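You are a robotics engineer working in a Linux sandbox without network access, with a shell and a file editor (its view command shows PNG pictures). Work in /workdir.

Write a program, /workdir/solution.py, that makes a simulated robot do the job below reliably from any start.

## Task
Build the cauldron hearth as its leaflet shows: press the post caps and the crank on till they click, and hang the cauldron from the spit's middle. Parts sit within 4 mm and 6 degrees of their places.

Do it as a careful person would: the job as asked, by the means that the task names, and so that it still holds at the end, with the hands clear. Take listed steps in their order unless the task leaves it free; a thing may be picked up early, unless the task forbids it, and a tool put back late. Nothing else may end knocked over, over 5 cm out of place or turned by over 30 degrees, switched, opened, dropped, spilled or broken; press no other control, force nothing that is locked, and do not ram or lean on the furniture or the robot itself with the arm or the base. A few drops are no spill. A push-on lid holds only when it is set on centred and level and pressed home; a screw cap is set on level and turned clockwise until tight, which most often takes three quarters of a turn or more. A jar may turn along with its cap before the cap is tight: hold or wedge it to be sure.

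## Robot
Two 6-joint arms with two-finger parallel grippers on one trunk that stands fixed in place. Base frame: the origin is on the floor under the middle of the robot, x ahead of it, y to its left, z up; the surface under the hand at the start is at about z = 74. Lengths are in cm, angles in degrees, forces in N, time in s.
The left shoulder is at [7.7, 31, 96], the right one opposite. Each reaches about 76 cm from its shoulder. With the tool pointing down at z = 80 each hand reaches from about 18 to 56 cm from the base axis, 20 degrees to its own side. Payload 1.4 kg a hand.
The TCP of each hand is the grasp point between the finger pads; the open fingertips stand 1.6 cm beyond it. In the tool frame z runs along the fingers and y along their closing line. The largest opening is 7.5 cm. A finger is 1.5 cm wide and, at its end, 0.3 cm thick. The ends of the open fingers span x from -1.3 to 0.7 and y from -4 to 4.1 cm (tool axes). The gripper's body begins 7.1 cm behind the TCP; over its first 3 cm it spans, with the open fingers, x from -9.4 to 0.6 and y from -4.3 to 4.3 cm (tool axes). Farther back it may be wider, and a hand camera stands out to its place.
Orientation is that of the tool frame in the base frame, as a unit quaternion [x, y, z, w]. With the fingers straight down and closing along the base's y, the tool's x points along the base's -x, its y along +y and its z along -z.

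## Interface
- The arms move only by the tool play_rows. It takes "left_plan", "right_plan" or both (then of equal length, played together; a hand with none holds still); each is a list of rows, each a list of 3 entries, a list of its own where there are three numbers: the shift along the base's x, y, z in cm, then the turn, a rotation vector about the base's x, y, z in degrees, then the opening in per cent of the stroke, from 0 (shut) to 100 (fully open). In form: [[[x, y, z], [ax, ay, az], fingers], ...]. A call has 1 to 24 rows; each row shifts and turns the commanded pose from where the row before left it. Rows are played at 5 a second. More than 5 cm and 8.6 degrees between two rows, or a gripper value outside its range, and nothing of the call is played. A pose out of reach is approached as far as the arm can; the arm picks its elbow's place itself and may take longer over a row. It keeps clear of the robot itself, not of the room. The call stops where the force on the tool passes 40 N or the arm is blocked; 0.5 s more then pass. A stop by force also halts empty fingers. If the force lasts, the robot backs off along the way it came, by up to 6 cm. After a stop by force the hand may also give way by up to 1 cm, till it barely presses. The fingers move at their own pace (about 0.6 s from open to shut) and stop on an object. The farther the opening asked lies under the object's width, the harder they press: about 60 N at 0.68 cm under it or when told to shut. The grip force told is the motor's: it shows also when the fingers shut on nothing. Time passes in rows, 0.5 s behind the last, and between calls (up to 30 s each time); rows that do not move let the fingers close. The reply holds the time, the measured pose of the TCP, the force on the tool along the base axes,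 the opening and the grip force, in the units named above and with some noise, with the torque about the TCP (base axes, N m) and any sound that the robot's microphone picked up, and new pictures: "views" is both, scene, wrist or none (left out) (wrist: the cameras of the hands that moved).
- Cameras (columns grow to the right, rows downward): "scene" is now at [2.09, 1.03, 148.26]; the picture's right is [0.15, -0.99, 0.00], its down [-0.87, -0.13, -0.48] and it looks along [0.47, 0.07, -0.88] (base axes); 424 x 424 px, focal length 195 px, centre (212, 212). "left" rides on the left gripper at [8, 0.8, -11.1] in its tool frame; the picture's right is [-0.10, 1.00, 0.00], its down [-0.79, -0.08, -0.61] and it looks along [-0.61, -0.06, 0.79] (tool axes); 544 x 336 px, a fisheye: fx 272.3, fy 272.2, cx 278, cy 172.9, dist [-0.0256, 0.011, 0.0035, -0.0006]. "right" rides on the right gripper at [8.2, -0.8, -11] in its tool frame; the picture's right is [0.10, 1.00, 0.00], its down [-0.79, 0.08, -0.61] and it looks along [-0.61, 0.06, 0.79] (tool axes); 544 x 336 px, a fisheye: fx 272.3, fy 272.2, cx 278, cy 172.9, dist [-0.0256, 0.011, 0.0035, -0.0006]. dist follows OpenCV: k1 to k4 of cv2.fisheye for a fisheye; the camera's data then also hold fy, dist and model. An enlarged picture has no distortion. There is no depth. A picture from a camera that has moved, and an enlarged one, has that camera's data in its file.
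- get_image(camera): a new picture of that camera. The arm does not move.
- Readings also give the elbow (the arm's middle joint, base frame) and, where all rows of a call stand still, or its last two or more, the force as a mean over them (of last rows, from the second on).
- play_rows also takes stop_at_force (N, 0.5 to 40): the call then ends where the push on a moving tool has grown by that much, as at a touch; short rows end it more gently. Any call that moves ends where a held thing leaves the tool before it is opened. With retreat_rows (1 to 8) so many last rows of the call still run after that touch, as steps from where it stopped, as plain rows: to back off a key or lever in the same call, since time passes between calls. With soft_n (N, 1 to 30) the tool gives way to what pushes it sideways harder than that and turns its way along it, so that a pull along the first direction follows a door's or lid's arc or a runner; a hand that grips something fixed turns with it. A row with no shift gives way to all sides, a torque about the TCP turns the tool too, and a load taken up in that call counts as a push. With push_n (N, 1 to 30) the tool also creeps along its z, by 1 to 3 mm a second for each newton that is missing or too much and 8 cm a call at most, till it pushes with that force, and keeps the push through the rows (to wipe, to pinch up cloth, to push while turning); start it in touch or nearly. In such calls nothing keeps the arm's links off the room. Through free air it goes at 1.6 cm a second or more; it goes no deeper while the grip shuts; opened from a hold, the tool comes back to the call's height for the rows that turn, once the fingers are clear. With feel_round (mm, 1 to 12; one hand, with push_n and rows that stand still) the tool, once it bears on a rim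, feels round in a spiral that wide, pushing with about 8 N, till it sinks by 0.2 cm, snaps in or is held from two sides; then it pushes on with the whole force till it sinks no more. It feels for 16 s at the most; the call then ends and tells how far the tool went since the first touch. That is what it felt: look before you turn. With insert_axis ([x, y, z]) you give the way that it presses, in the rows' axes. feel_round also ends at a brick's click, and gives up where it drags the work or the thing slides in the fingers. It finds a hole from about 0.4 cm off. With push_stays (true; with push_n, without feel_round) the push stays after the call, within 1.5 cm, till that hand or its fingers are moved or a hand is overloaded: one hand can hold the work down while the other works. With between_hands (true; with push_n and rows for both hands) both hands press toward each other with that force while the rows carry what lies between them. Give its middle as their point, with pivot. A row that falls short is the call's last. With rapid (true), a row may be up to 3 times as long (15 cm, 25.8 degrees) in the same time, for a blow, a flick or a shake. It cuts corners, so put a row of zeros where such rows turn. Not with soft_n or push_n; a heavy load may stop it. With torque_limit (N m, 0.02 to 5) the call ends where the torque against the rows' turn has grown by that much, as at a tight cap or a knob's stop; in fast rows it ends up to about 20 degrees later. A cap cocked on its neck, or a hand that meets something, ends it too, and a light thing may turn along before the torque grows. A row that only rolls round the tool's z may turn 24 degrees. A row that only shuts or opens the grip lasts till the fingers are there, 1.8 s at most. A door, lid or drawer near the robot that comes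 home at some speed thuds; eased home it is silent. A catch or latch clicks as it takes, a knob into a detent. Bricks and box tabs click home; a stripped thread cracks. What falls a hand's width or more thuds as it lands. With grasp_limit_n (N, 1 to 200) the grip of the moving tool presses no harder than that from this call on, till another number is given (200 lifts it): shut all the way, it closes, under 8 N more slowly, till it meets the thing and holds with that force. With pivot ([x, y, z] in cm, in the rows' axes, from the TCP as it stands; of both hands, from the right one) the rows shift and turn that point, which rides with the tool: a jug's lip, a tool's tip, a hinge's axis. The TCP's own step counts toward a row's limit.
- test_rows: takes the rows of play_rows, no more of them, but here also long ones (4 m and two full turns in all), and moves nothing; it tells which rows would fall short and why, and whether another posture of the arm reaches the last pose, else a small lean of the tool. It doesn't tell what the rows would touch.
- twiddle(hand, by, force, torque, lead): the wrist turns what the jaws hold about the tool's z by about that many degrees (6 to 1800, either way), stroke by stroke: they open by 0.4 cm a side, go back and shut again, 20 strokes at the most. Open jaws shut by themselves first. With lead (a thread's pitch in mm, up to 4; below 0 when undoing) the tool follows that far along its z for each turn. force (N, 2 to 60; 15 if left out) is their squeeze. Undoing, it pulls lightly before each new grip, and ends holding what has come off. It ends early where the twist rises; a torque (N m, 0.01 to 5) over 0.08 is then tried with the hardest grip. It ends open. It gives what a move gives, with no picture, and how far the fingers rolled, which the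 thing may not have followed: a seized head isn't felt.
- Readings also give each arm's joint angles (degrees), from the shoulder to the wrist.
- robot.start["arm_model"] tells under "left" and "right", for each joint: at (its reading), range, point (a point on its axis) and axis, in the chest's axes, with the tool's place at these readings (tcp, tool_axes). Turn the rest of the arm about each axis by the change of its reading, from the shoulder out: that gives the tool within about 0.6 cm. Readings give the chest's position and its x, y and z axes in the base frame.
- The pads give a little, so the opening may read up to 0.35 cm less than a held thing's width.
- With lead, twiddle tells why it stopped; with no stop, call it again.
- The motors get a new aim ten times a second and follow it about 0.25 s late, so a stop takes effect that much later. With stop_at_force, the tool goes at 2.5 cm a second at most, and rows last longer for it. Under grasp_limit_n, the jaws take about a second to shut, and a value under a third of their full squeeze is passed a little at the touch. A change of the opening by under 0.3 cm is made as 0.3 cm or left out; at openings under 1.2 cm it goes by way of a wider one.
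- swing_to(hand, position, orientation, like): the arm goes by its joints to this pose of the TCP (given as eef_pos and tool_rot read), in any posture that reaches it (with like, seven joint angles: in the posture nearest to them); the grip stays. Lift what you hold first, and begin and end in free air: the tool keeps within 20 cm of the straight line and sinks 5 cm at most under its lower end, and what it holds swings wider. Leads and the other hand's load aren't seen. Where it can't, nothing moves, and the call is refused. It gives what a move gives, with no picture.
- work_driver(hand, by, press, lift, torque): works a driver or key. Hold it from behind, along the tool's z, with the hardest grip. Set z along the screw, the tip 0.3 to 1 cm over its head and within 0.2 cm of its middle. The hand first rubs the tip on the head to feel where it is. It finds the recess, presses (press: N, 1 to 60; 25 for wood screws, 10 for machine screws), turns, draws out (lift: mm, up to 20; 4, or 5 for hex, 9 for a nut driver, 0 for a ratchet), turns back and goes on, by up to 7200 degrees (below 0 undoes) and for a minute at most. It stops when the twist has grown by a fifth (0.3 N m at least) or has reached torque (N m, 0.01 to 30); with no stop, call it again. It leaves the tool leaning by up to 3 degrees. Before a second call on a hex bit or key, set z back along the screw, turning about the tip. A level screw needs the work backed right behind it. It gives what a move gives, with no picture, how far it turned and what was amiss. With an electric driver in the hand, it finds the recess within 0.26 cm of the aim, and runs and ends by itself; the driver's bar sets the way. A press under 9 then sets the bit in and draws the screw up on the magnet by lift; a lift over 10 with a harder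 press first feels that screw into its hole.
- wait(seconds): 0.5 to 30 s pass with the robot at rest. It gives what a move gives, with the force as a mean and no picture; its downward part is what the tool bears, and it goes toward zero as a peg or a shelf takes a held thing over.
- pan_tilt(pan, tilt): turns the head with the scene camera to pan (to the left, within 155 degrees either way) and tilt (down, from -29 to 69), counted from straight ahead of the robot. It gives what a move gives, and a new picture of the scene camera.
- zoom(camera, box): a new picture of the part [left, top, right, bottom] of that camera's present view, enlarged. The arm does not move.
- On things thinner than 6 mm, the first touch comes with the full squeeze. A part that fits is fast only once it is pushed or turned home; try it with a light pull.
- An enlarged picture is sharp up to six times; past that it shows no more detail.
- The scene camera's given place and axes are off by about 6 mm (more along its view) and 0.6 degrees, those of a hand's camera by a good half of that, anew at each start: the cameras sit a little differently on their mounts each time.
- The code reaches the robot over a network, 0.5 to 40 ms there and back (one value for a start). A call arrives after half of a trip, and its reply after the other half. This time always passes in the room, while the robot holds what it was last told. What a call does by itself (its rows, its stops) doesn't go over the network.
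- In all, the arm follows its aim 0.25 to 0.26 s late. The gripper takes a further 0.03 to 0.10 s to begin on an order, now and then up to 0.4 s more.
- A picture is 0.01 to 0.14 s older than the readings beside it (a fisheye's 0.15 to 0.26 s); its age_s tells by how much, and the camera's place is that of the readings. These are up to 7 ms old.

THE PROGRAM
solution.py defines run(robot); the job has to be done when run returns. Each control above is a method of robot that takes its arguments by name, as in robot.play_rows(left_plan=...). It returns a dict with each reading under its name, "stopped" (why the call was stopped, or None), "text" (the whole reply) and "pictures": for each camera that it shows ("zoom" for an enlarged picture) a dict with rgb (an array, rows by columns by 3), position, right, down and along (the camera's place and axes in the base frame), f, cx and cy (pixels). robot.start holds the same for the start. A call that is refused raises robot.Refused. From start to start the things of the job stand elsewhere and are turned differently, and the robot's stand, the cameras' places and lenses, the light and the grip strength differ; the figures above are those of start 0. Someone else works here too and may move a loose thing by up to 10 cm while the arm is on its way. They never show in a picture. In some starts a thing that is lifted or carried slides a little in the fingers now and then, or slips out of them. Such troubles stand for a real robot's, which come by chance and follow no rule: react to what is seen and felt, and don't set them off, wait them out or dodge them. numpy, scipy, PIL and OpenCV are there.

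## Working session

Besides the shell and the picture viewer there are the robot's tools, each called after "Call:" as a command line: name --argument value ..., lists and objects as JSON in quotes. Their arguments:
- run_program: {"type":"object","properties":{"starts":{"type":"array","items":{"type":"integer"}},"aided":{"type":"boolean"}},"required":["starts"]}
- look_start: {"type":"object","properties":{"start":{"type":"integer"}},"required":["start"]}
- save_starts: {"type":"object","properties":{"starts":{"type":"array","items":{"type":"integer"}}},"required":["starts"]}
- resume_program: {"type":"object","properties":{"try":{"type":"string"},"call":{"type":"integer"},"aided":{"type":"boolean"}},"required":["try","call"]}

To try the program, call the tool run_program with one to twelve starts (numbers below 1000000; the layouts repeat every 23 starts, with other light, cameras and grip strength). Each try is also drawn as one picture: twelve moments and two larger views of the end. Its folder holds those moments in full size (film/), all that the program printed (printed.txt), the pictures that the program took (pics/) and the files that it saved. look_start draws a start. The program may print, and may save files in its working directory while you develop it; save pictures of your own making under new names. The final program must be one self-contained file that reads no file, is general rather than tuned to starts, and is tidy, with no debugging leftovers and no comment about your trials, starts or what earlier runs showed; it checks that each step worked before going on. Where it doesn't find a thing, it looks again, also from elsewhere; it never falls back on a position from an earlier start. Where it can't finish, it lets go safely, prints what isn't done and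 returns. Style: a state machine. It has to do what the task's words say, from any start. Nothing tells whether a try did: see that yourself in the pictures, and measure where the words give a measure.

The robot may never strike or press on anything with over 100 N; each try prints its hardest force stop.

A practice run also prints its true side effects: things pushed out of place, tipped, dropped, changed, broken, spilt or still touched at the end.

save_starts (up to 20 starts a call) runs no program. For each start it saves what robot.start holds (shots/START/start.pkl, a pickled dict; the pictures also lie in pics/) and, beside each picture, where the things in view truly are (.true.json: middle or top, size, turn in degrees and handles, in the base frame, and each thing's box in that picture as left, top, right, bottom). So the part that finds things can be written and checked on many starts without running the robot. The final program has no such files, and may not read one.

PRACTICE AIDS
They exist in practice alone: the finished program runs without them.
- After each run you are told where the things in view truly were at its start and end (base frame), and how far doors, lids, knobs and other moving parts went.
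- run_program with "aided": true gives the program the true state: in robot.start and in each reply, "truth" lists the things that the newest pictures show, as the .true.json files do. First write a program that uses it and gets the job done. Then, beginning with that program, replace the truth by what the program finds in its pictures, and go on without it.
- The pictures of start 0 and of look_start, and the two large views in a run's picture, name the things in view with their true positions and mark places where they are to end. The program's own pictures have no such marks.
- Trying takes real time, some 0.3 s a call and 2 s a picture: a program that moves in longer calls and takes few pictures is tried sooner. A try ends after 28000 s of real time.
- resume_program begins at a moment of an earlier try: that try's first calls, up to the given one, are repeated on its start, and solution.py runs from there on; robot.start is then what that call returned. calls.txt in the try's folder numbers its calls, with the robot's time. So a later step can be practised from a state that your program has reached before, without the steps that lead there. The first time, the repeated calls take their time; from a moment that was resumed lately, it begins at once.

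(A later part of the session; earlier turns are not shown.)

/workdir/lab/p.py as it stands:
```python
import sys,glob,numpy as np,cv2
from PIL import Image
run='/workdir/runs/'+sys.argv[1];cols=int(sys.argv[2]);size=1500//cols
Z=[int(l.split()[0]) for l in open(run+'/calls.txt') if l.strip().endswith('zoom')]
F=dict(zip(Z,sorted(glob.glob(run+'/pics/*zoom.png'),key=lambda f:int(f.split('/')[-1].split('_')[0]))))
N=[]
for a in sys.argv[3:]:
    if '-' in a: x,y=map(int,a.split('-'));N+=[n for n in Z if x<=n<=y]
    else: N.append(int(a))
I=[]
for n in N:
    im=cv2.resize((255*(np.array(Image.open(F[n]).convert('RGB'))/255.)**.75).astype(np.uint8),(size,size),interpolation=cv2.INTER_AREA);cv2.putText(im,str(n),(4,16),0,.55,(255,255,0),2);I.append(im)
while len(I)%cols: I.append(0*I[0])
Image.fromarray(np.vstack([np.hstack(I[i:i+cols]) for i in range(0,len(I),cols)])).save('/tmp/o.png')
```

Call:
run_program --starts '[202,203,204,206,207,208,209,210,220,221,222,225]'

```text
start 202: the program ran to its end; ended at 1452 s after 860 calls; force stops 0; side effects: none; picture: runs/058_start202/film.png
truly, at the start (base frame, cm): flame light middle [33.8, 5.8, 76.4], turned -156.0 degrees; fire ring middle [51.4, 46.4, 74.7], turned 102.0 degrees; forked post middle [61.1, 37.0, 83.0], turned -90.0 degrees; forked post middle [61.1, 31.2, 83.0], turned 0.0 degrees; spit bar middle [49.8, -23.0, 76.5], turned -90.0 degrees; big spit gear middle [60.3, -16.9, 77.4], turned 180.0 degrees; little spit gear middle [60.3, -11.4, 76.6], turned 180.0 degrees; hook cauldron middle [60.3, 25.0, 79.9], turned -70.0 degrees; fire log middle [39.5, 16.5, 75.6], turned 178.0 degrees; fire log middle [39.5, 7.0, 75.6], turned 178.0 degrees; fire log middle [39.5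, -2.5, 75.6], turned 178.0 degrees; little pumpkin middle [34.4, 0.1, 76.3], turned 1.0 degrees; little toadstool middle [34.5, -16.8, 76.5], turned -96.0 degrees; post cap middle [39.0, 38.3, 76.0], turned -168.0 degrees; post cap middle [53.0, 28.0, 76.0], turned 121.0 degrees; spit crank middle [52.2, -14.0, 75.7], turned 0.0 degrees
truly, at the end (base frame, cm): flame light middle [56.1, 7.0, 78.4], turned -56.0 degrees; fire ring middle [56.1, 6.9, 77.8], turned 29.0 degrees; forked post middle [56.1, -0.4, 83.6], turned -90.0 degrees; forked post middle [56.1, 14.5, 83.6], turned -90.0 degrees; spit bar middle [56.1, 6.7, 90.1], turned 175.0 degrees; big spit gear middle [56.1, -2.0, 90.0], turned -180.0 degrees; little spit gear middle [56.1, -2.8, 90.0], turned 0.0 degrees; hook cauldron middle [56.1, 7.0, 85.9], turned -90.0 degrees; fire log middle [49.6, 13.4, 77.8], turned 0.0 degrees; fire log middle [48.1, 13.5, 77.8], turned 0.0 degrees; fire log middle [48.9, 13.5, 78.9], turned 0.0 degrees; little pumpkin middle [48.9, -2.0, 77.8], turned 8.0 degrees; little toadstool middle [48.5, 4.0, 78.0], turned -17.0 degrees; post cap middle [56.1, -0.4, 91.9], turned 89.0 degrees; post cap middle [56.1, 14.5, 91.9], turned 91.0 degrees; spit crank middle [56.2, -5.4, 88.7], turned 1.0 degrees
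setback: the crank isn't where it was
the hearth is built

start 203: the program ran to its end; ended at 1767 s after 1046 calls; force stops 0; side effects: none; picture: runs/058_start203/film.png
truly, at the start (base frame, cm): flame light middle [49.2, 8.6, 76.8], turned -80.0 degrees; fire ring middle [48.2, 23.2, 75.6], turned 30.0 degrees; forked post middle [61.1, 22.0, 83.0], turned -90.0 degrees; forked post middle [61.1, 16.2, 83.0], turned 0.0 degrees; spit bar middle [49.8, -38.0, 76.5], turned -90.0 degrees; big spit gear middle [60.3, -31.9, 77.4], turned 180.0 degrees; little spit gear middle [60.3, -26.4, 76.6], turned 180.0 degrees; hook cauldron middle [60.3, 10.0, 79.9], turned -70.0 degrees; fire log middle [39.5, 1.5, 75.6], turned 178.0 degrees; fire log middle [39.5, -8.0, 75.6], turned 178.0 degrees; fire log middle [39.5, -17.5, 75.6], turned 178.0 degrees; little pumpkin middle [35.5, -27.0, 77.2], turned -66.0 degrees; little toadstool middle [37.7, -33.8, 77.4], turned 126.0 degrees; post cap middle [56.4, 33.6, 75.1], turned 38.0 degrees; post cap middle [35.4, 10.6, 76.0], turned 53.0 degrees; spit crank middle [52.2, -29.0, 75.7], turned 0.0 degrees
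truly, at the end (base frame, cm): flame light middle [56.2, -8.0, 78.4], turned -87.0 degrees; fire ring middle [56.3, -8.1, 77.8], turned 61.0 degrees; forked post middle [56.1, -15.5, 83.6], turned -90.0 degrees; forked post middle [56.2, -0.5, 83.6], turned -90.0 degrees; spit bar middle [56.1, -8.4, 90.1], turned 126.0 degrees; big spit gear middle [56.2, -17.1, 90.0], turned -180.0 degrees; little spit gear middle [56.2, -18.0, 90.0], turned -180.0 degrees; hook cauldron middle [56.1, -8.0, 85.9], turned -89.0 degrees; fire log middle [49.7, -1.5, 77.8], turned 0.0 degrees; fire log middle [48.2, -1.5, 77.8], turned 0.0 degrees; fire log middle [49.0, -1.5, 78.9], turned 0.0 degrees; little pumpkin middle [48.9, -17.0, 77.8], turned -6.0 degrees; little toadstool middle [48.5, -11.0, 78.0], turned 134.0 degrees; post cap middle [56.1, -15.5, 91.9], turned -90.0 degrees; post cap middle [56.2, -0.5, 91.9], turned 90.0 degrees; spit crank middle [56.2, -20.5, 88.7], turned 179.0 degrees
setback: stopped in row 5 (left hand): the arm was blocked; the commanded pose is now the measured one
setback: the cap hasn't clicked
setback: the cap hasn't clicked
setback: the cap hasn't clicked
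setback: stopped in row 5 (right hand): the arm was blocked; the commanded pose is now the measured one
setback: the cap hasn't clicked
the hearth is built

start 204: the program ran to its end; ended at 1276 s after 770 calls; force stops 0; side effects: none; picture: runs/058_start204/film.png
truly, at the start (base frame, cm): flame light middle [36.2, 25.2, 76.8], turned -10.0 degrees; fire ring middle [39.6, 33.0, 75.6], turned -80.0 degrees; forked post middle [56.1, 32.0, 83.0], turned -90.0 degrees; forked post middle [56.1, 26.2, 83.0], turned 0.0 degrees; spit bar middle [44.8, -28.0, 76.5], turned -90.0 degrees; big spit gear middle [55.3, -21.9, 77.4], turned -180.0 degrees; little spit gear middle [55.3, -16.4, 76.6], turned 180.0 degrees; hook cauldron middle [59.2, 19.1, 79.9], turned -66.0 degrees; fire log middle [34.5, 11.5, 75.6], turned 179.0 degrees; fire log middle [34.5, 2.0, 75.6], turned 179.0 degrees; fire log middle [34.5, -7.5, 75.6], turned 179.0 degrees; little pumpkin middle [59.5, 1.9, 77.2], turned -165.0 degrees; little toadstool middle [38.2, -15.6, 77.4], turned 169.0 degrees; post cap middle [31.6, 38.3, 74.8], turned -61.0 degrees; post cap middle [35.6, 19.6, 76.0], turned 113.0 degrees; spit crank middle [47.2, -19.0, 75.7], turned 0.0 degrees
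truly, at the end (base frame, cm): flame light middle [51.1, 2.1, 78.4], turned 35.0 degrees; fire ring middle [51.0, 2.1, 77.8], turned -30.0 degrees; forked post middle [51.1, -5.4, 83.6], turned -90.0 degrees; forked post middle [51.1, 9.6, 83.6], turned -90.0 degrees; spit bar middle [51.1, 1.7, 90.1], turned 113.0 degrees; big spit gear middle [51.2, -7.0, 90.0], turned -180.0 degrees; little spit gear middle [51.2, -7.8, 90.0], turned -180.0 degrees; hook cauldron middle [51.1, 2.1, 85.9], turned -90.0 degrees; fire log middle [44.6, 8.6, 77.8], turned 51.0 degrees; fire log middle [43.1, 8.6, 77.8], turned 0.0 degrees; fire log middle [43.9, 8.5, 78.9], turned 0.0 degrees; little pumpkin middle [43.9, -7.0, 77.8], turned -173.0 degrees; little toadstool middle [43.5, -0.9, 78.0], turned -178.0 degrees; post cap middle [51.1, -5.4, 91.9], turned -90.0 degrees; post cap middle [51.1, 9.6, 91.9], turned 90.0 degrees; spit crank middle [51.1, -10.3, 88.7], turned 178.0 degrees
the hearth is built

start 206: the program ran to its end; ended at 1325 s after 771 calls; force stops 0; side effects: none; picture: runs/058_start206/film.png
truly, at the start (base frame, cm): flame light middle [42.3, 18.0, 76.8], turned -146.0 degrees; fire ring middle [53.2, 42.6, 74.7], turned 91.0 degrees; forked post middle [51.1, 32.0, 83.0], turned -90.0 degrees; forked post middle [51.1, 26.2, 83.0], turned 0.0 degrees; spit bar middle [39.8, -28.0, 76.5], turned -90.0 degrees; big spit gear middle [50.3, -21.9, 77.4], turned 180.0 degrees; little spit gear middle [50.3, -16.4, 76.6], turned 180.0 degrees; hook cauldron middle [39.1, 27.1, 79.9], turned 122.0 degrees; fire log middle [29.5, 11.5, 75.6], turned 178.0 degrees; fire log middle [29.5, 2.0, 75.6], turned 178.0 degrees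; fire log middle [29.5, -7.5, 75.6], turned 178.0 degrees; little pumpkin middle [24.6, -16.9, 76.3], turned 44.0 degrees; little toadstool middle [54.8, -5.3, 77.4], turned 103.0 degrees; post cap middle [59.2, 30.4, 75.1], turned -4.0 degrees; post cap middle [34.7, 20.3, 76.0], turned -95.0 degrees; spit crank middle [42.2, -19.0, 75.7], turned 0.0 degrees
truly, at the end (base frame, cm): flame light middle [46.0, 2.0, 78.4], turned -158.0 degrees; fire ring middle [46.0, 2.0, 77.8], turned 30.0 degrees; forked post middle [46.1, -5.5, 83.6], turned -90.0 degrees; forked post middle [46.1, 9.5, 83.6], turned -90.0 degrees; spit bar middle [46.1, 1.7, 90.1], turned 0.0 degrees; big spit gear middle [46.0, -7.0, 90.0], turned 180.0 degrees; little spit gear middle [46.0, -7.8, 90.0], turned 180.0 degrees; hook cauldron middle [46.1, 1.9, 85.9], turned -91.0 degrees; fire log middle [39.6, 8.4, 77.8], turned 114.0 degrees; fire log middle [38.1, 8.4, 77.8], turned 0.0 degrees; fire log middle [38.9, 8.6, 78.9], turned 178.0 degrees; little pumpkin middle [38.9, -7.0, 77.8], turned -37.0 degrees; little toadstool middle [38.5, -1.0, 78.0], turned 126.0 degrees; post cap middle [46.1, -5.5, 91.9], turned -90.0 degrees; post cap middle [46.1, 9.5, 91.9], turned -90.0 degrees; spit crank middle [46.0, -10.3, 88.7], turned 178.0 degrees
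the hearth is built

start 207: the program ran to its end; ended at 1311 s after 794 calls; force stops 0; side effects: none; picture: runs/058_start207/film.png
truly, at the start (base frame, cm): flame light middle [38.9, 18.5, 76.8], turned 100.0 degrees; fire ring middle [55.4, 43.7, 74.7], turned 94.0 degrees; forked post middle [56.1, 32.0, 83.0], turned -90.0 degrees; forked post middle [56.1, 26.2, 83.0], turned 0.0 degrees; spit bar middle [44.8, -28.0, 76.5], turned -90.0 degrees; big spit gear middle [55.3, -21.9, 77.4], turned 180.0 degrees; little spit gear middle [55.3, -16.4, 76.6], turned 180.0 degrees; hook cauldron middle [49.8, 20.9, 79.9], turned -131.0 degrees; fire log middle [34.5, 11.5, 75.6], turned 177.0 degrees; fire log middle [34.5, 2.0, 75.6], turned 177.0 degrees; fire log middle [34.5, -7.5, 75.6], turned 177.0 degrees; little pumpkin middle [34.0, -21.5, 77.2], turned -6.0 degrees; little toadstool middle [61.9, -28.7, 75.4], turned -86.0 degrees; post cap middle [32.5, 34.4, 76.0], turned -19.0 degrees; post cap middle [61.1, 27.2, 75.8], turned 142.0 degrees; spit crank middle [47.2, -19.0, 75.7], turned 0.0 degrees
truly, at the end (base frame, cm): flame light middle [51.1, 2.1, 78.4], turned 96.0 degrees; fire ring middle [51.0, 2.1, 77.8], turned 46.0 degrees; forked post middle [51.1, -5.5, 83.6], turned -90.0 degrees; forked post middle [51.1, 9.6, 83.6], turned -90.0 degrees; spit bar middle [51.1, 1.7, 90.1], turned 0.0 degrees; big spit gear middle [51.1, -7.0, 90.0], turned -180.0 degrees; little spit gear middle [51.1, -7.9, 90.0], turned -180.0 degrees; hook cauldron middle [51.1, 2.2, 85.9], turned -89.0 degrees; fire log middle [44.6, 8.6, 77.8], turned 50.0 degrees; fire log middle [43.1, 8.5, 77.8], turned 0.0 degrees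; fire log middle [43.9, 8.5, 78.9], turned 0.0 degrees; little pumpkin middle [43.9, -7.0, 77.8], turned 67.0 degrees; little toadstool middle [43.5, -1.0, 78.0], turned -106.0 degrees; post cap middle [51.1, -5.5, 91.9], turned -90.0 degrees; post cap middle [51.1, 9.7, 91.9], turned 90.0 degrees; spit crank middle [51.2, -10.4, 88.7], turned 176.0 degrees
the hearth is built

start 208: the program ran to its end; ended at 1574 s after 898 calls; force stops 0; side effects: none; picture: runs/058_start208/film.png
truly, at the start (base frame, cm): flame light middle [61.5, 23.1, 76.4], turned 106.0 degrees; fire ring middle [41.3, 40.8, 74.7], turned -39.0 degrees; forked post middle [56.1, 27.0, 83.0], turned -90.0 degrees; forked post middle [56.1, 21.2, 83.0], turned 0.0 degrees; spit bar middle [44.8, -33.0, 76.5], turned -90.0 degrees; big spit gear middle [55.3, -26.9, 77.4], turned 180.0 degrees; little spit gear middle [55.3, -21.4, 76.6], turned 180.0 degrees; hook cauldron middle [42.5, 23.7, 79.9], turned 179.0 degrees; fire log middle [34.5, 6.5, 75.6], turned 179.0 degrees; fire log middle [34.5, -3.0, 75.6], turned 179.0 degrees; fire log middle [34.5, -12.5, 75.6], turned 179.0 degrees; little pumpkin middle [31.6, 14.0, 77.2], turned 121.0 degrees; little toadstool middle [40.7, -19.2, 77.4], turned -74.0 degrees; post cap middle [38.0, 30.9, 75.7], turned 130.0 degrees; post cap middle [29.2, 20.1, 75.6], turned -93.0 degrees; spit crank middle [47.2, -24.0, 75.7], turned 0.0 degrees
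truly, at the end (base frame, cm): flame light middle [51.1, -3.0, 78.4], turned 121.0 degrees; fire ring middle [51.1, -3.0, 77.8], turned -15.0 degrees; forked post middle [51.1, 4.5, 83.6], turned -90.0 degrees; forked post middle [51.1, -10.5, 83.6], turned 90.0 degrees; spit bar middle [51.1, -3.3, 90.1], turned -180.0 degrees; big spit gear middle [51.1, -12.0, 90.0], turned -180.0 degrees; little spit gear middle [51.1, -12.8, 90.0], turned -180.0 degrees; hook cauldron middle [51.1, -2.9, 85.9], turned -90.0 degrees; fire log middle [44.6, 3.5, 77.8], turned 116.0 degrees; fire log middle [43.1, 3.4, 77.8], turned 0.0 degrees; fire log middle [43.9, 3.6, 78.9], turned 178.0 degrees; little pumpkin middle [43.9, -12.0, 77.8], turned 98.0 degrees; little toadstool middle [43.5, -6.0, 78.0], turned -62.0 degrees; post cap middle [51.1, -10.5, 91.9], turned 90.0 degrees; post cap middle [51.1, 4.5, 91.9], turned -90.0 degrees; spit crank middle [51.1, -15.3, 88.7], turned 178.0 degrees
setback: the cap hasn't clicked
the hearth is built

start 209: the program ran to its end; ended at 1361 s after 790 calls; force stops 0; side effects: none; picture: runs/058_start209/film.png
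truly, at the start (base frame, cm): flame light middle [33.4, 23.5, 76.8], turned 179.0 degrees; fire ring middle [63.9, 41.0, 74.7], turned 43.0 degrees; forked post middle [56.1, 37.0, 83.0], turned -90.0 degrees; forked post middle [56.1, 31.2, 83.0], turned 0.0 degrees; spit bar middle [44.8, -23.0, 76.5], turned -90.0 degrees; big spit gear middle [55.3, -16.9, 77.4], turned 180.0 degrees; little spit gear middle [55.3, -11.4, 76.6], turned 180.0 degrees; hook cauldron middle [40.3, 26.7, 79.9], turned 78.0 degrees; fire log middle [34.5, 16.5, 75.6], turned 176.0 degrees; fire log middle [34.5, 7.0, 75.6], turned 176.0 degrees; fire log middle [34.5, -2.5, 75.6], turned 176.0 degrees; little pumpkin middle [32.8, -10.6, 77.2], turned -132.0 degrees; little toadstool middle [40.8, -17.8, 77.4], turned 93.0 degrees; post cap middle [42.0, 35.8, 76.0], turned 6.0 degrees; post cap middle [27.2, 29.6, 74.8], turned 171.0 degrees; spit crank middle [47.2, -14.0, 75.7], turned 0.0 degrees
truly, at the end (base frame, cm): flame light middle [51.1, 7.1, 78.4], turned 154.0 degrees; fire ring middle [51.1, 7.0, 77.8], turned 61.0 degrees; forked post middle [51.1, -0.4, 83.6], turned -90.0 degrees; forked post middle [51.1, 14.6, 83.6], turned -91.0 degrees; spit bar middle [51.1, 6.7, 90.1], turned 179.0 degrees; big spit gear middle [51.0, -2.0, 90.0], turned 180.0 degrees; little spit gear middle [51.0, -2.8, 90.0], turned 180.0 degrees; hook cauldron middle [51.1, 7.0, 85.9], turned -91.0 degrees; fire log middle [44.6, 13.5, 77.8], turned 161.0 degrees; fire log middle [43.2, 13.5, 77.8], turned 33.0 degrees; fire log middle [43.9, 13.5, 78.9], turned -96.0 degrees; little pumpkin middle [43.9, -2.0, 77.8], turned -128.0 degrees; little toadstool middle [43.5, 4.0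, 78.0], turned 119.0 degrees; post cap middle [51.1, 14.6, 91.9], turned -92.0 degrees; post cap middle [51.1, -0.4, 91.9], turned -90.0 degrees; spit crank middle [51.0, -5.3, 88.7], turned 85.0 degrees
the hearth is built

start 210: the program ran to its end; ended at 1386 s after 806 calls; force stops 0; side effects: none; picture: runs/058_start210/film.png
truly, at the start (base frame, cm): flame light middle [54.4, 20.9, 76.8], turned -25.0 degrees; fire ring middle [29.8, 44.9, 75.6], turned 95.0 degrees; forked post middle [51.1, 42.0, 83.0], turned -90.0 degrees; forked post middle [51.1, 36.2, 83.0], turned 0.0 degrees; spit bar middle [39.8, -18.0, 76.5], turned -90.0 degrees; big spit gear middle [50.3, -11.9, 77.4], turned 180.0 degrees; little spit gear middle [50.3, -6.4, 76.6], turned 180.0 degrees; hook cauldron middle [29.7, 29.2, 79.9], turned -87.0 degrees; fire log middle [29.5, 21.5, 75.6], turned 178.0 degrees; fire log middle [29.5, 12.0, 75.6], turned 178.0 degrees; fire log middle [29.5, 2.5, 75.6], turned 178.0 degrees; little pumpkin middle [30.4, -9.9, 77.2], turned -91.0 degrees; little toadstool middle [39.1, -14.2, 77.4], turned 7.0 degrees; post cap middle [54.6, 49.5, 75.1], turned 95.0 degrees; post cap middle [54.7, 37.6, 76.0], turned 114.0 degrees; spit crank middle [42.2, -9.0, 75.7], turned 0.0 degrees
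truly, at the end (base frame, cm): flame light middle [46.1, 12.0, 78.4], turned -34.0 degrees; fire ring middle [46.1, 12.0, 77.8], turned -31.0 degrees; forked post middle [46.1, 4.5, 83.6], turned -90.0 degrees; forked post middle [46.1, 19.5, 83.6], turned -89.0 degrees; spit bar middle [46.1, 11.6, 90.1], turned 0.0 degrees; big spit gear middle [46.2, 2.9, 90.0], turned -180.0 degrees; little spit gear middle [46.1, 2.1, 90.0], turned -180.0 degrees; hook cauldron middle [46.1, 12.2, 85.9], turned -90.0 degrees; fire log middle [39.6, 18.5, 77.8], turned 115.0 degrees; fire log middle [38.1, 18.5, 77.8], turned 0.0 degrees; fire log middle [38.9, 18.5, 78.9], turned 178.0 degrees; little pumpkin middle [38.9, 3.0, 77.8], turned -126.0 degrees; little toadstool middle [38.5, 9.0, 78.0], turned 30.0 degrees; post cap middle [46.1, 4.5, 91.9], turned -90.0 degrees; post cap middle [46.1, 19.6, 91.9], turned 90.0 degrees; spit crank middle [46.1, -0.4, 88.7], turned 178.0 degrees
setback: stopped in row 7 (left hand): the held thing left the tool; the commanded pose is now the measured one
the hearth is built

start 220: the program ran to its end; ended at 1574 s after 932 calls; force stops 0; side effects: none; picture: runs/058_start220/film.png
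truly, at the start (base frame, cm): flame light middle [41.6, 29.0, 76.8], turned 129.0 degrees; fire ring middle [49.3, 54.2, 74.7], turned -13.0 degrees; forked post middle [61.1, 42.0, 83.0], turned -90.0 degrees; forked post middle [61.1, 36.2, 83.0], turned 0.0 degrees; spit bar middle [49.8, -18.0, 76.5], turned -90.0 degrees; big spit gear middle [60.3, -11.9, 77.4], turned 180.0 degrees; little spit gear middle [60.3, -6.4, 76.6], turned 180.0 degrees; hook cauldron middle [55.4, 31.3, 79.9], turned -13.0 degrees; fire log middle [39.5, 21.5, 75.6], turned 177.0 degrees; fire log middle [39.5, 12.0, 75.6], turned 177.0 degrees; fire log middle [39.5, 2.5, 75.6], turned 177.0 degrees; little pumpkin middle [42.9, -13.7, 77.2], turned -171.0 degrees; little toadstool middle [34.6, 8.7, 76.5], turned 151.0 degrees; post cap middle [34.1, 42.4, 75.6], turned 89.0 degrees; post cap middle [64.8, 38.6, 76.0], turned -178.0 degrees; spit crank middle [52.2, -9.0, 75.7], turned 0.0 degrees
truly, at the end (base frame, cm): flame light middle [56.0, 12.0, 78.4], turned 131.0 degrees; fire ring middle [56.1, 12.0, 77.8], turned -75.0 degrees; forked post middle [56.1, 4.5, 83.6], turned -90.0 degrees; forked post middle [56.1, 19.5, 83.6], turned -90.0 degrees; spit bar middle [56.1, 11.7, 90.1], turned 0.0 degrees; big spit gear middle [56.1, 3.0, 90.0], turned -180.0 degrees; little spit gear middle [56.2, 2.2, 90.0], turned -180.0 degrees; hook cauldron middle [56.1, 12.1, 85.9], turned -90.0 degrees; fire log middle [49.6, 18.5, 77.8], turned 97.0 degrees; fire log middle [48.1, 18.6, 77.8], turned 0.0 degrees; fire log middle [48.9, 18.6, 78.9], turned 157.0 degrees; little pumpkin middle [48.9, 3.0, 77.8], turned -126.0 degrees; little toadstool middle [48.5, 9.1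, 78.0], turned 153.0 degrees; post cap middle [56.1, 4.5, 91.9], turned 90.0 degrees; post cap middle [56.1, 19.5, 91.9], turned -90.0 degrees; spit crank middle [56.2, -0.3, 88.7], turned 4.0 degrees
setback: the cauldron has slipped from the fingers
the hearth is built

start 221: the program ran to its end; ended at 1611 s after 910 calls; force stops 0; side effects: none; picture: runs/058_start221/film.png
truly, at the start (base frame, cm): flame light middle [45.1, 22.8, 76.8], turned 126.0 degrees; fire ring middle [41.2, 47.2, 74.7], turned 80.0 degrees; forked post middle [61.1, 37.0, 83.0], turned -90.0 degrees; forked post middle [61.1, 31.2, 83.0], turned 0.0 degrees; spit bar middle [49.8, -23.0, 76.5], turned -90.0 degrees; big spit gear middle [60.3, -16.9, 77.4], turned 180.0 degrees; little spit gear middle [60.3, -11.4, 76.6], turned 180.0 degrees; hook cauldron middle [60.3, 25.0, 79.9], turned -70.0 degrees; fire log middle [39.5, 16.5, 75.6], turned 177.0 degrees; fire log middle [39.5, 7.0, 75.6], turned 177.0 degrees; fire log middle [39.5, -2.5, 75.6], turned 177.0 degrees; little pumpkin middle [51.1, -8.6, 77.2], turned 166.0 degrees; little toadstool middle [45.7, -14.9, 77.4], turned -115.0 degrees; post cap middle [65.8, 45.9, 75.1], turned 27.0 degrees; post cap middle [45.7, 31.3, 76.0], turned 29.0 degrees; spit crank middle [52.2, -14.0, 75.7], turned 0.0 degrees
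truly, at the end (base frame, cm): flame light middle [56.1, 7.0, 78.4], turned 97.0 degrees; fire ring middle [56.1, 6.9, 77.8], turned 105.0 degrees; forked post middle [56.1, -0.5, 83.6], turned -90.0 degrees; forked post middle [56.1, 14.5, 83.6], turned -90.0 degrees; spit bar middle [56.2, 6.7, 90.1], turned 0.0 degrees; big spit gear middle [56.2, -2.0, 90.0], turned -180.0 degrees; little spit gear middle [56.2, -2.8, 90.0], turned 0.0 degrees; hook cauldron middle [56.2, 7.3, 85.9], turned -90.0 degrees; fire log middle [49.6, 13.6, 77.8], turned 38.0 degrees; fire log middle [48.1, 13.6, 77.8], turned 45.0 degrees; fire log middle [48.9, 13.6, 78.9], turned -58.0 degrees; little pumpkin middle [48.9, -2.0, 77.8], turned 173.0 degrees; little toadstool middle [48.5, 4.0, 78.0], turned -105.0 degrees; post cap middle [56.1, -0.5, 91.9], turned 90.0 degrees; post cap middle [56.1, 14.5, 91.9], turned 90.0 degrees; spit crank middle [56.2, -5.3, 88.7], turned 179.0 degrees
setback: stopped in row 9 (right hand): the held thing left the tool; the commanded pose is now the measured one
the hearth is built

start 222: the program ran to its end; ended at 1072 s after 637 calls; force stops 0; side effects: none; picture: runs/058_start222/film.png
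truly, at the start (base frame, cm): flame light middle [39.2, 29.9, 76.8], turned -166.0 degrees; fire ring middle [44.4, 43.0, 75.6], turned 83.0 degrees; forked post middle [61.1, 42.0, 83.0], turned -90.0 degrees; forked post middle [61.1, 36.2, 83.0], turned 0.0 degrees; spit bar middle [49.8, -18.0, 76.5], turned -90.0 degrees; big spit gear middle [60.3, -11.9, 77.4], turned 180.0 degrees; little spit gear middle [60.3, -6.4, 76.6], turned 180.0 degrees; hook cauldron middle [55.1, 29.7, 79.9], turned 43.0 degrees; fire log middle [39.5, 21.5, 75.6], turned 178.0 degrees; fire log middle [39.5, 12.0, 75.6], turned 178.0 degrees; fire log middle [39.5, 2.5, 75.6], turned 178.0 degrees; little pumpkin middle [44.0, -6.5, 77.2], turned -123.0 degrees; little toadstool middle [37.8, -11.5, 77.4], turned -177.0 degrees; post cap middle [61.1, 48.1, 74.8], turned -102.0 degrees; post cap middle [44.4, 29.5, 76.0], turned -108.0 degrees; spit crank middle [52.2, -9.0, 75.7], turned 0.0 degrees
truly, at the end (base frame, cm): flame light middle [56.1, 12.0, 78.4], turned 171.0 degrees; fire ring middle [56.2, 12.1, 77.8], turned 105.0 degrees; forked post middle [56.1, 4.5, 83.6], turned -90.0 degrees; forked post middle [56.0, 19.5, 83.6], turned -90.0 degrees; spit bar middle [56.1, 11.5, 90.1], turned 0.0 degrees; big spit gear middle [60.3, -11.9, 77.4], turned 180.0 degrees; little spit gear middle [60.3, -6.4, 76.6], turned 180.0 degrees; hook cauldron middle [55.7, 27.8, 77.2], turned 107.0 degrees; fire log middle [49.6, 18.5, 77.8], turned 42.0 degrees; fire log middle [48.2, 18.5, 77.8], turned 5.0 degrees; fire log middle [48.9, 18.6, 78.9], turned 84.0 degrees; little pumpkin middle [48.9, 3.0, 77.8], turned -113.0 degrees; little toadstool middle [48.5,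 9.0, 78.0], turned -120.0 degrees; post cap middle [62.6, 53.6, 74.8], turned -55.0 degrees; post cap middle [56.0, 19.6, 91.9], turned -90.0 degrees; spit crank middle [52.2, -9.0, 75.7], turned 0.0 degrees
setback: the cauldron has slipped from the fingers
setback: the fingers missed the cap
setback: no grip suits the cap
setback: no grip suits the cap
setback: no grip suits the cap
setback: no grip suits the cap
setback: no grip suits the cap
setback: no grip suits the cap
setback: no grip suits the cap
setback: no grip suits the cap
setback: no grip suits the cap
not done: cap, big gear, little gear, crank, cauldron

start 225: the program ran to its end; ended at 1262 s after 771 calls; force stops 0; side effects: none; picture: runs/058_start225/film.png
truly, at the start (base frame, cm): flame light middle [33.8, 5.8, 76.4], turned -156.0 degrees; fire ring middle [51.4, 46.4, 74.7], turned 102.0 degrees; forked post middle [61.1, 37.0, 83.0], turned -90.0 degrees; forked post middle [61.1, 31.2, 83.0], turned 0.0 degrees; spit bar middle [49.8, -23.0, 76.5], turned -90.0 degrees; big spit gear middle [60.3, -16.9, 77.4], turned 180.0 degrees; little spit gear middle [60.3, -11.4, 76.6], turned 180.0 degrees; hook cauldron middle [60.3, 25.0, 79.9], turned -70.0 degrees; fire log middle [39.5, 16.5, 75.6], turned 178.0 degrees; fire log middle [39.5, 7.0, 75.6], turned 178.0 degrees; fire log middle [39.5, -2.5, 75.6], turned 178.0 degrees; little pumpkin middle [34.4, 0.1, 76.3], turned 1.0 degrees; little toadstool middle [34.5, -16.8, 76.5], turned -96.0 degrees; post cap middle [39.0, 38.3, 76.0], turned -168.0 degrees; post cap middle [53.0, 28.0, 76.0], turned 121.0 degrees; spit crank middle [52.2, -14.0, 75.7], turned 0.0 degrees
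truly, at the end (base frame, cm): flame light middle [56.1, 7.1, 78.4], turned -55.0 degrees; fire ring middle [56.2, 7.0, 77.8], turned 75.0 degrees; forked post middle [56.1, -0.5, 83.6], turned -90.0 degrees; forked post middle [56.1, 14.5, 83.6], turned -90.0 degrees; spit bar middle [56.1, 6.7, 90.1], turned 0.0 degrees; big spit gear middle [56.1, -2.0, 90.0], turned -180.0 degrees; little spit gear middle [56.1, -2.9, 90.0], turned 0.0 degrees; hook cauldron middle [56.1, 7.0, 85.9], turned -90.0 degrees; fire log middle [49.6, 13.5, 77.8], turned 169.0 degrees; fire log middle [48.1, 13.6, 77.8], turned 0.0 degrees; fire log middle [48.9, 13.5, 78.9], turned 112.0 degrees; little pumpkin middle [48.9, -2.0, 77.8], turned 7.0 degrees; little toadstool middle [48.5, 4.0, 78.0], turned -136.0 degrees; post cap middle [56.1, -0.5, 91.9], turned 90.0 degrees; post cap middle [56.1, 14.5, 91.9], turned 91.0 degrees; spit crank middle [56.1, -5.3, 88.7], turned 178.0 degrees
the hearth is built
```

```bash
cd /workdir; grep zoom runs/058_start222/calls.txt | awk '$1>470{printf "%s ",$1}'; python3 lab/p.py 058_start222 6 480-600
```

```text
477 479 484 486 519 522 524 528 530 531 532 533 534 535 537 540 542 544 546 548 550 552 554 557 559 561 563 565 567 569 571 574 576 577 578 579 580 581 583 586 588 590 592 594 596 598 600 603 605 607 609 611 613 615 617 620 622 623 624 625 626 627 629 632 634 636 
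```

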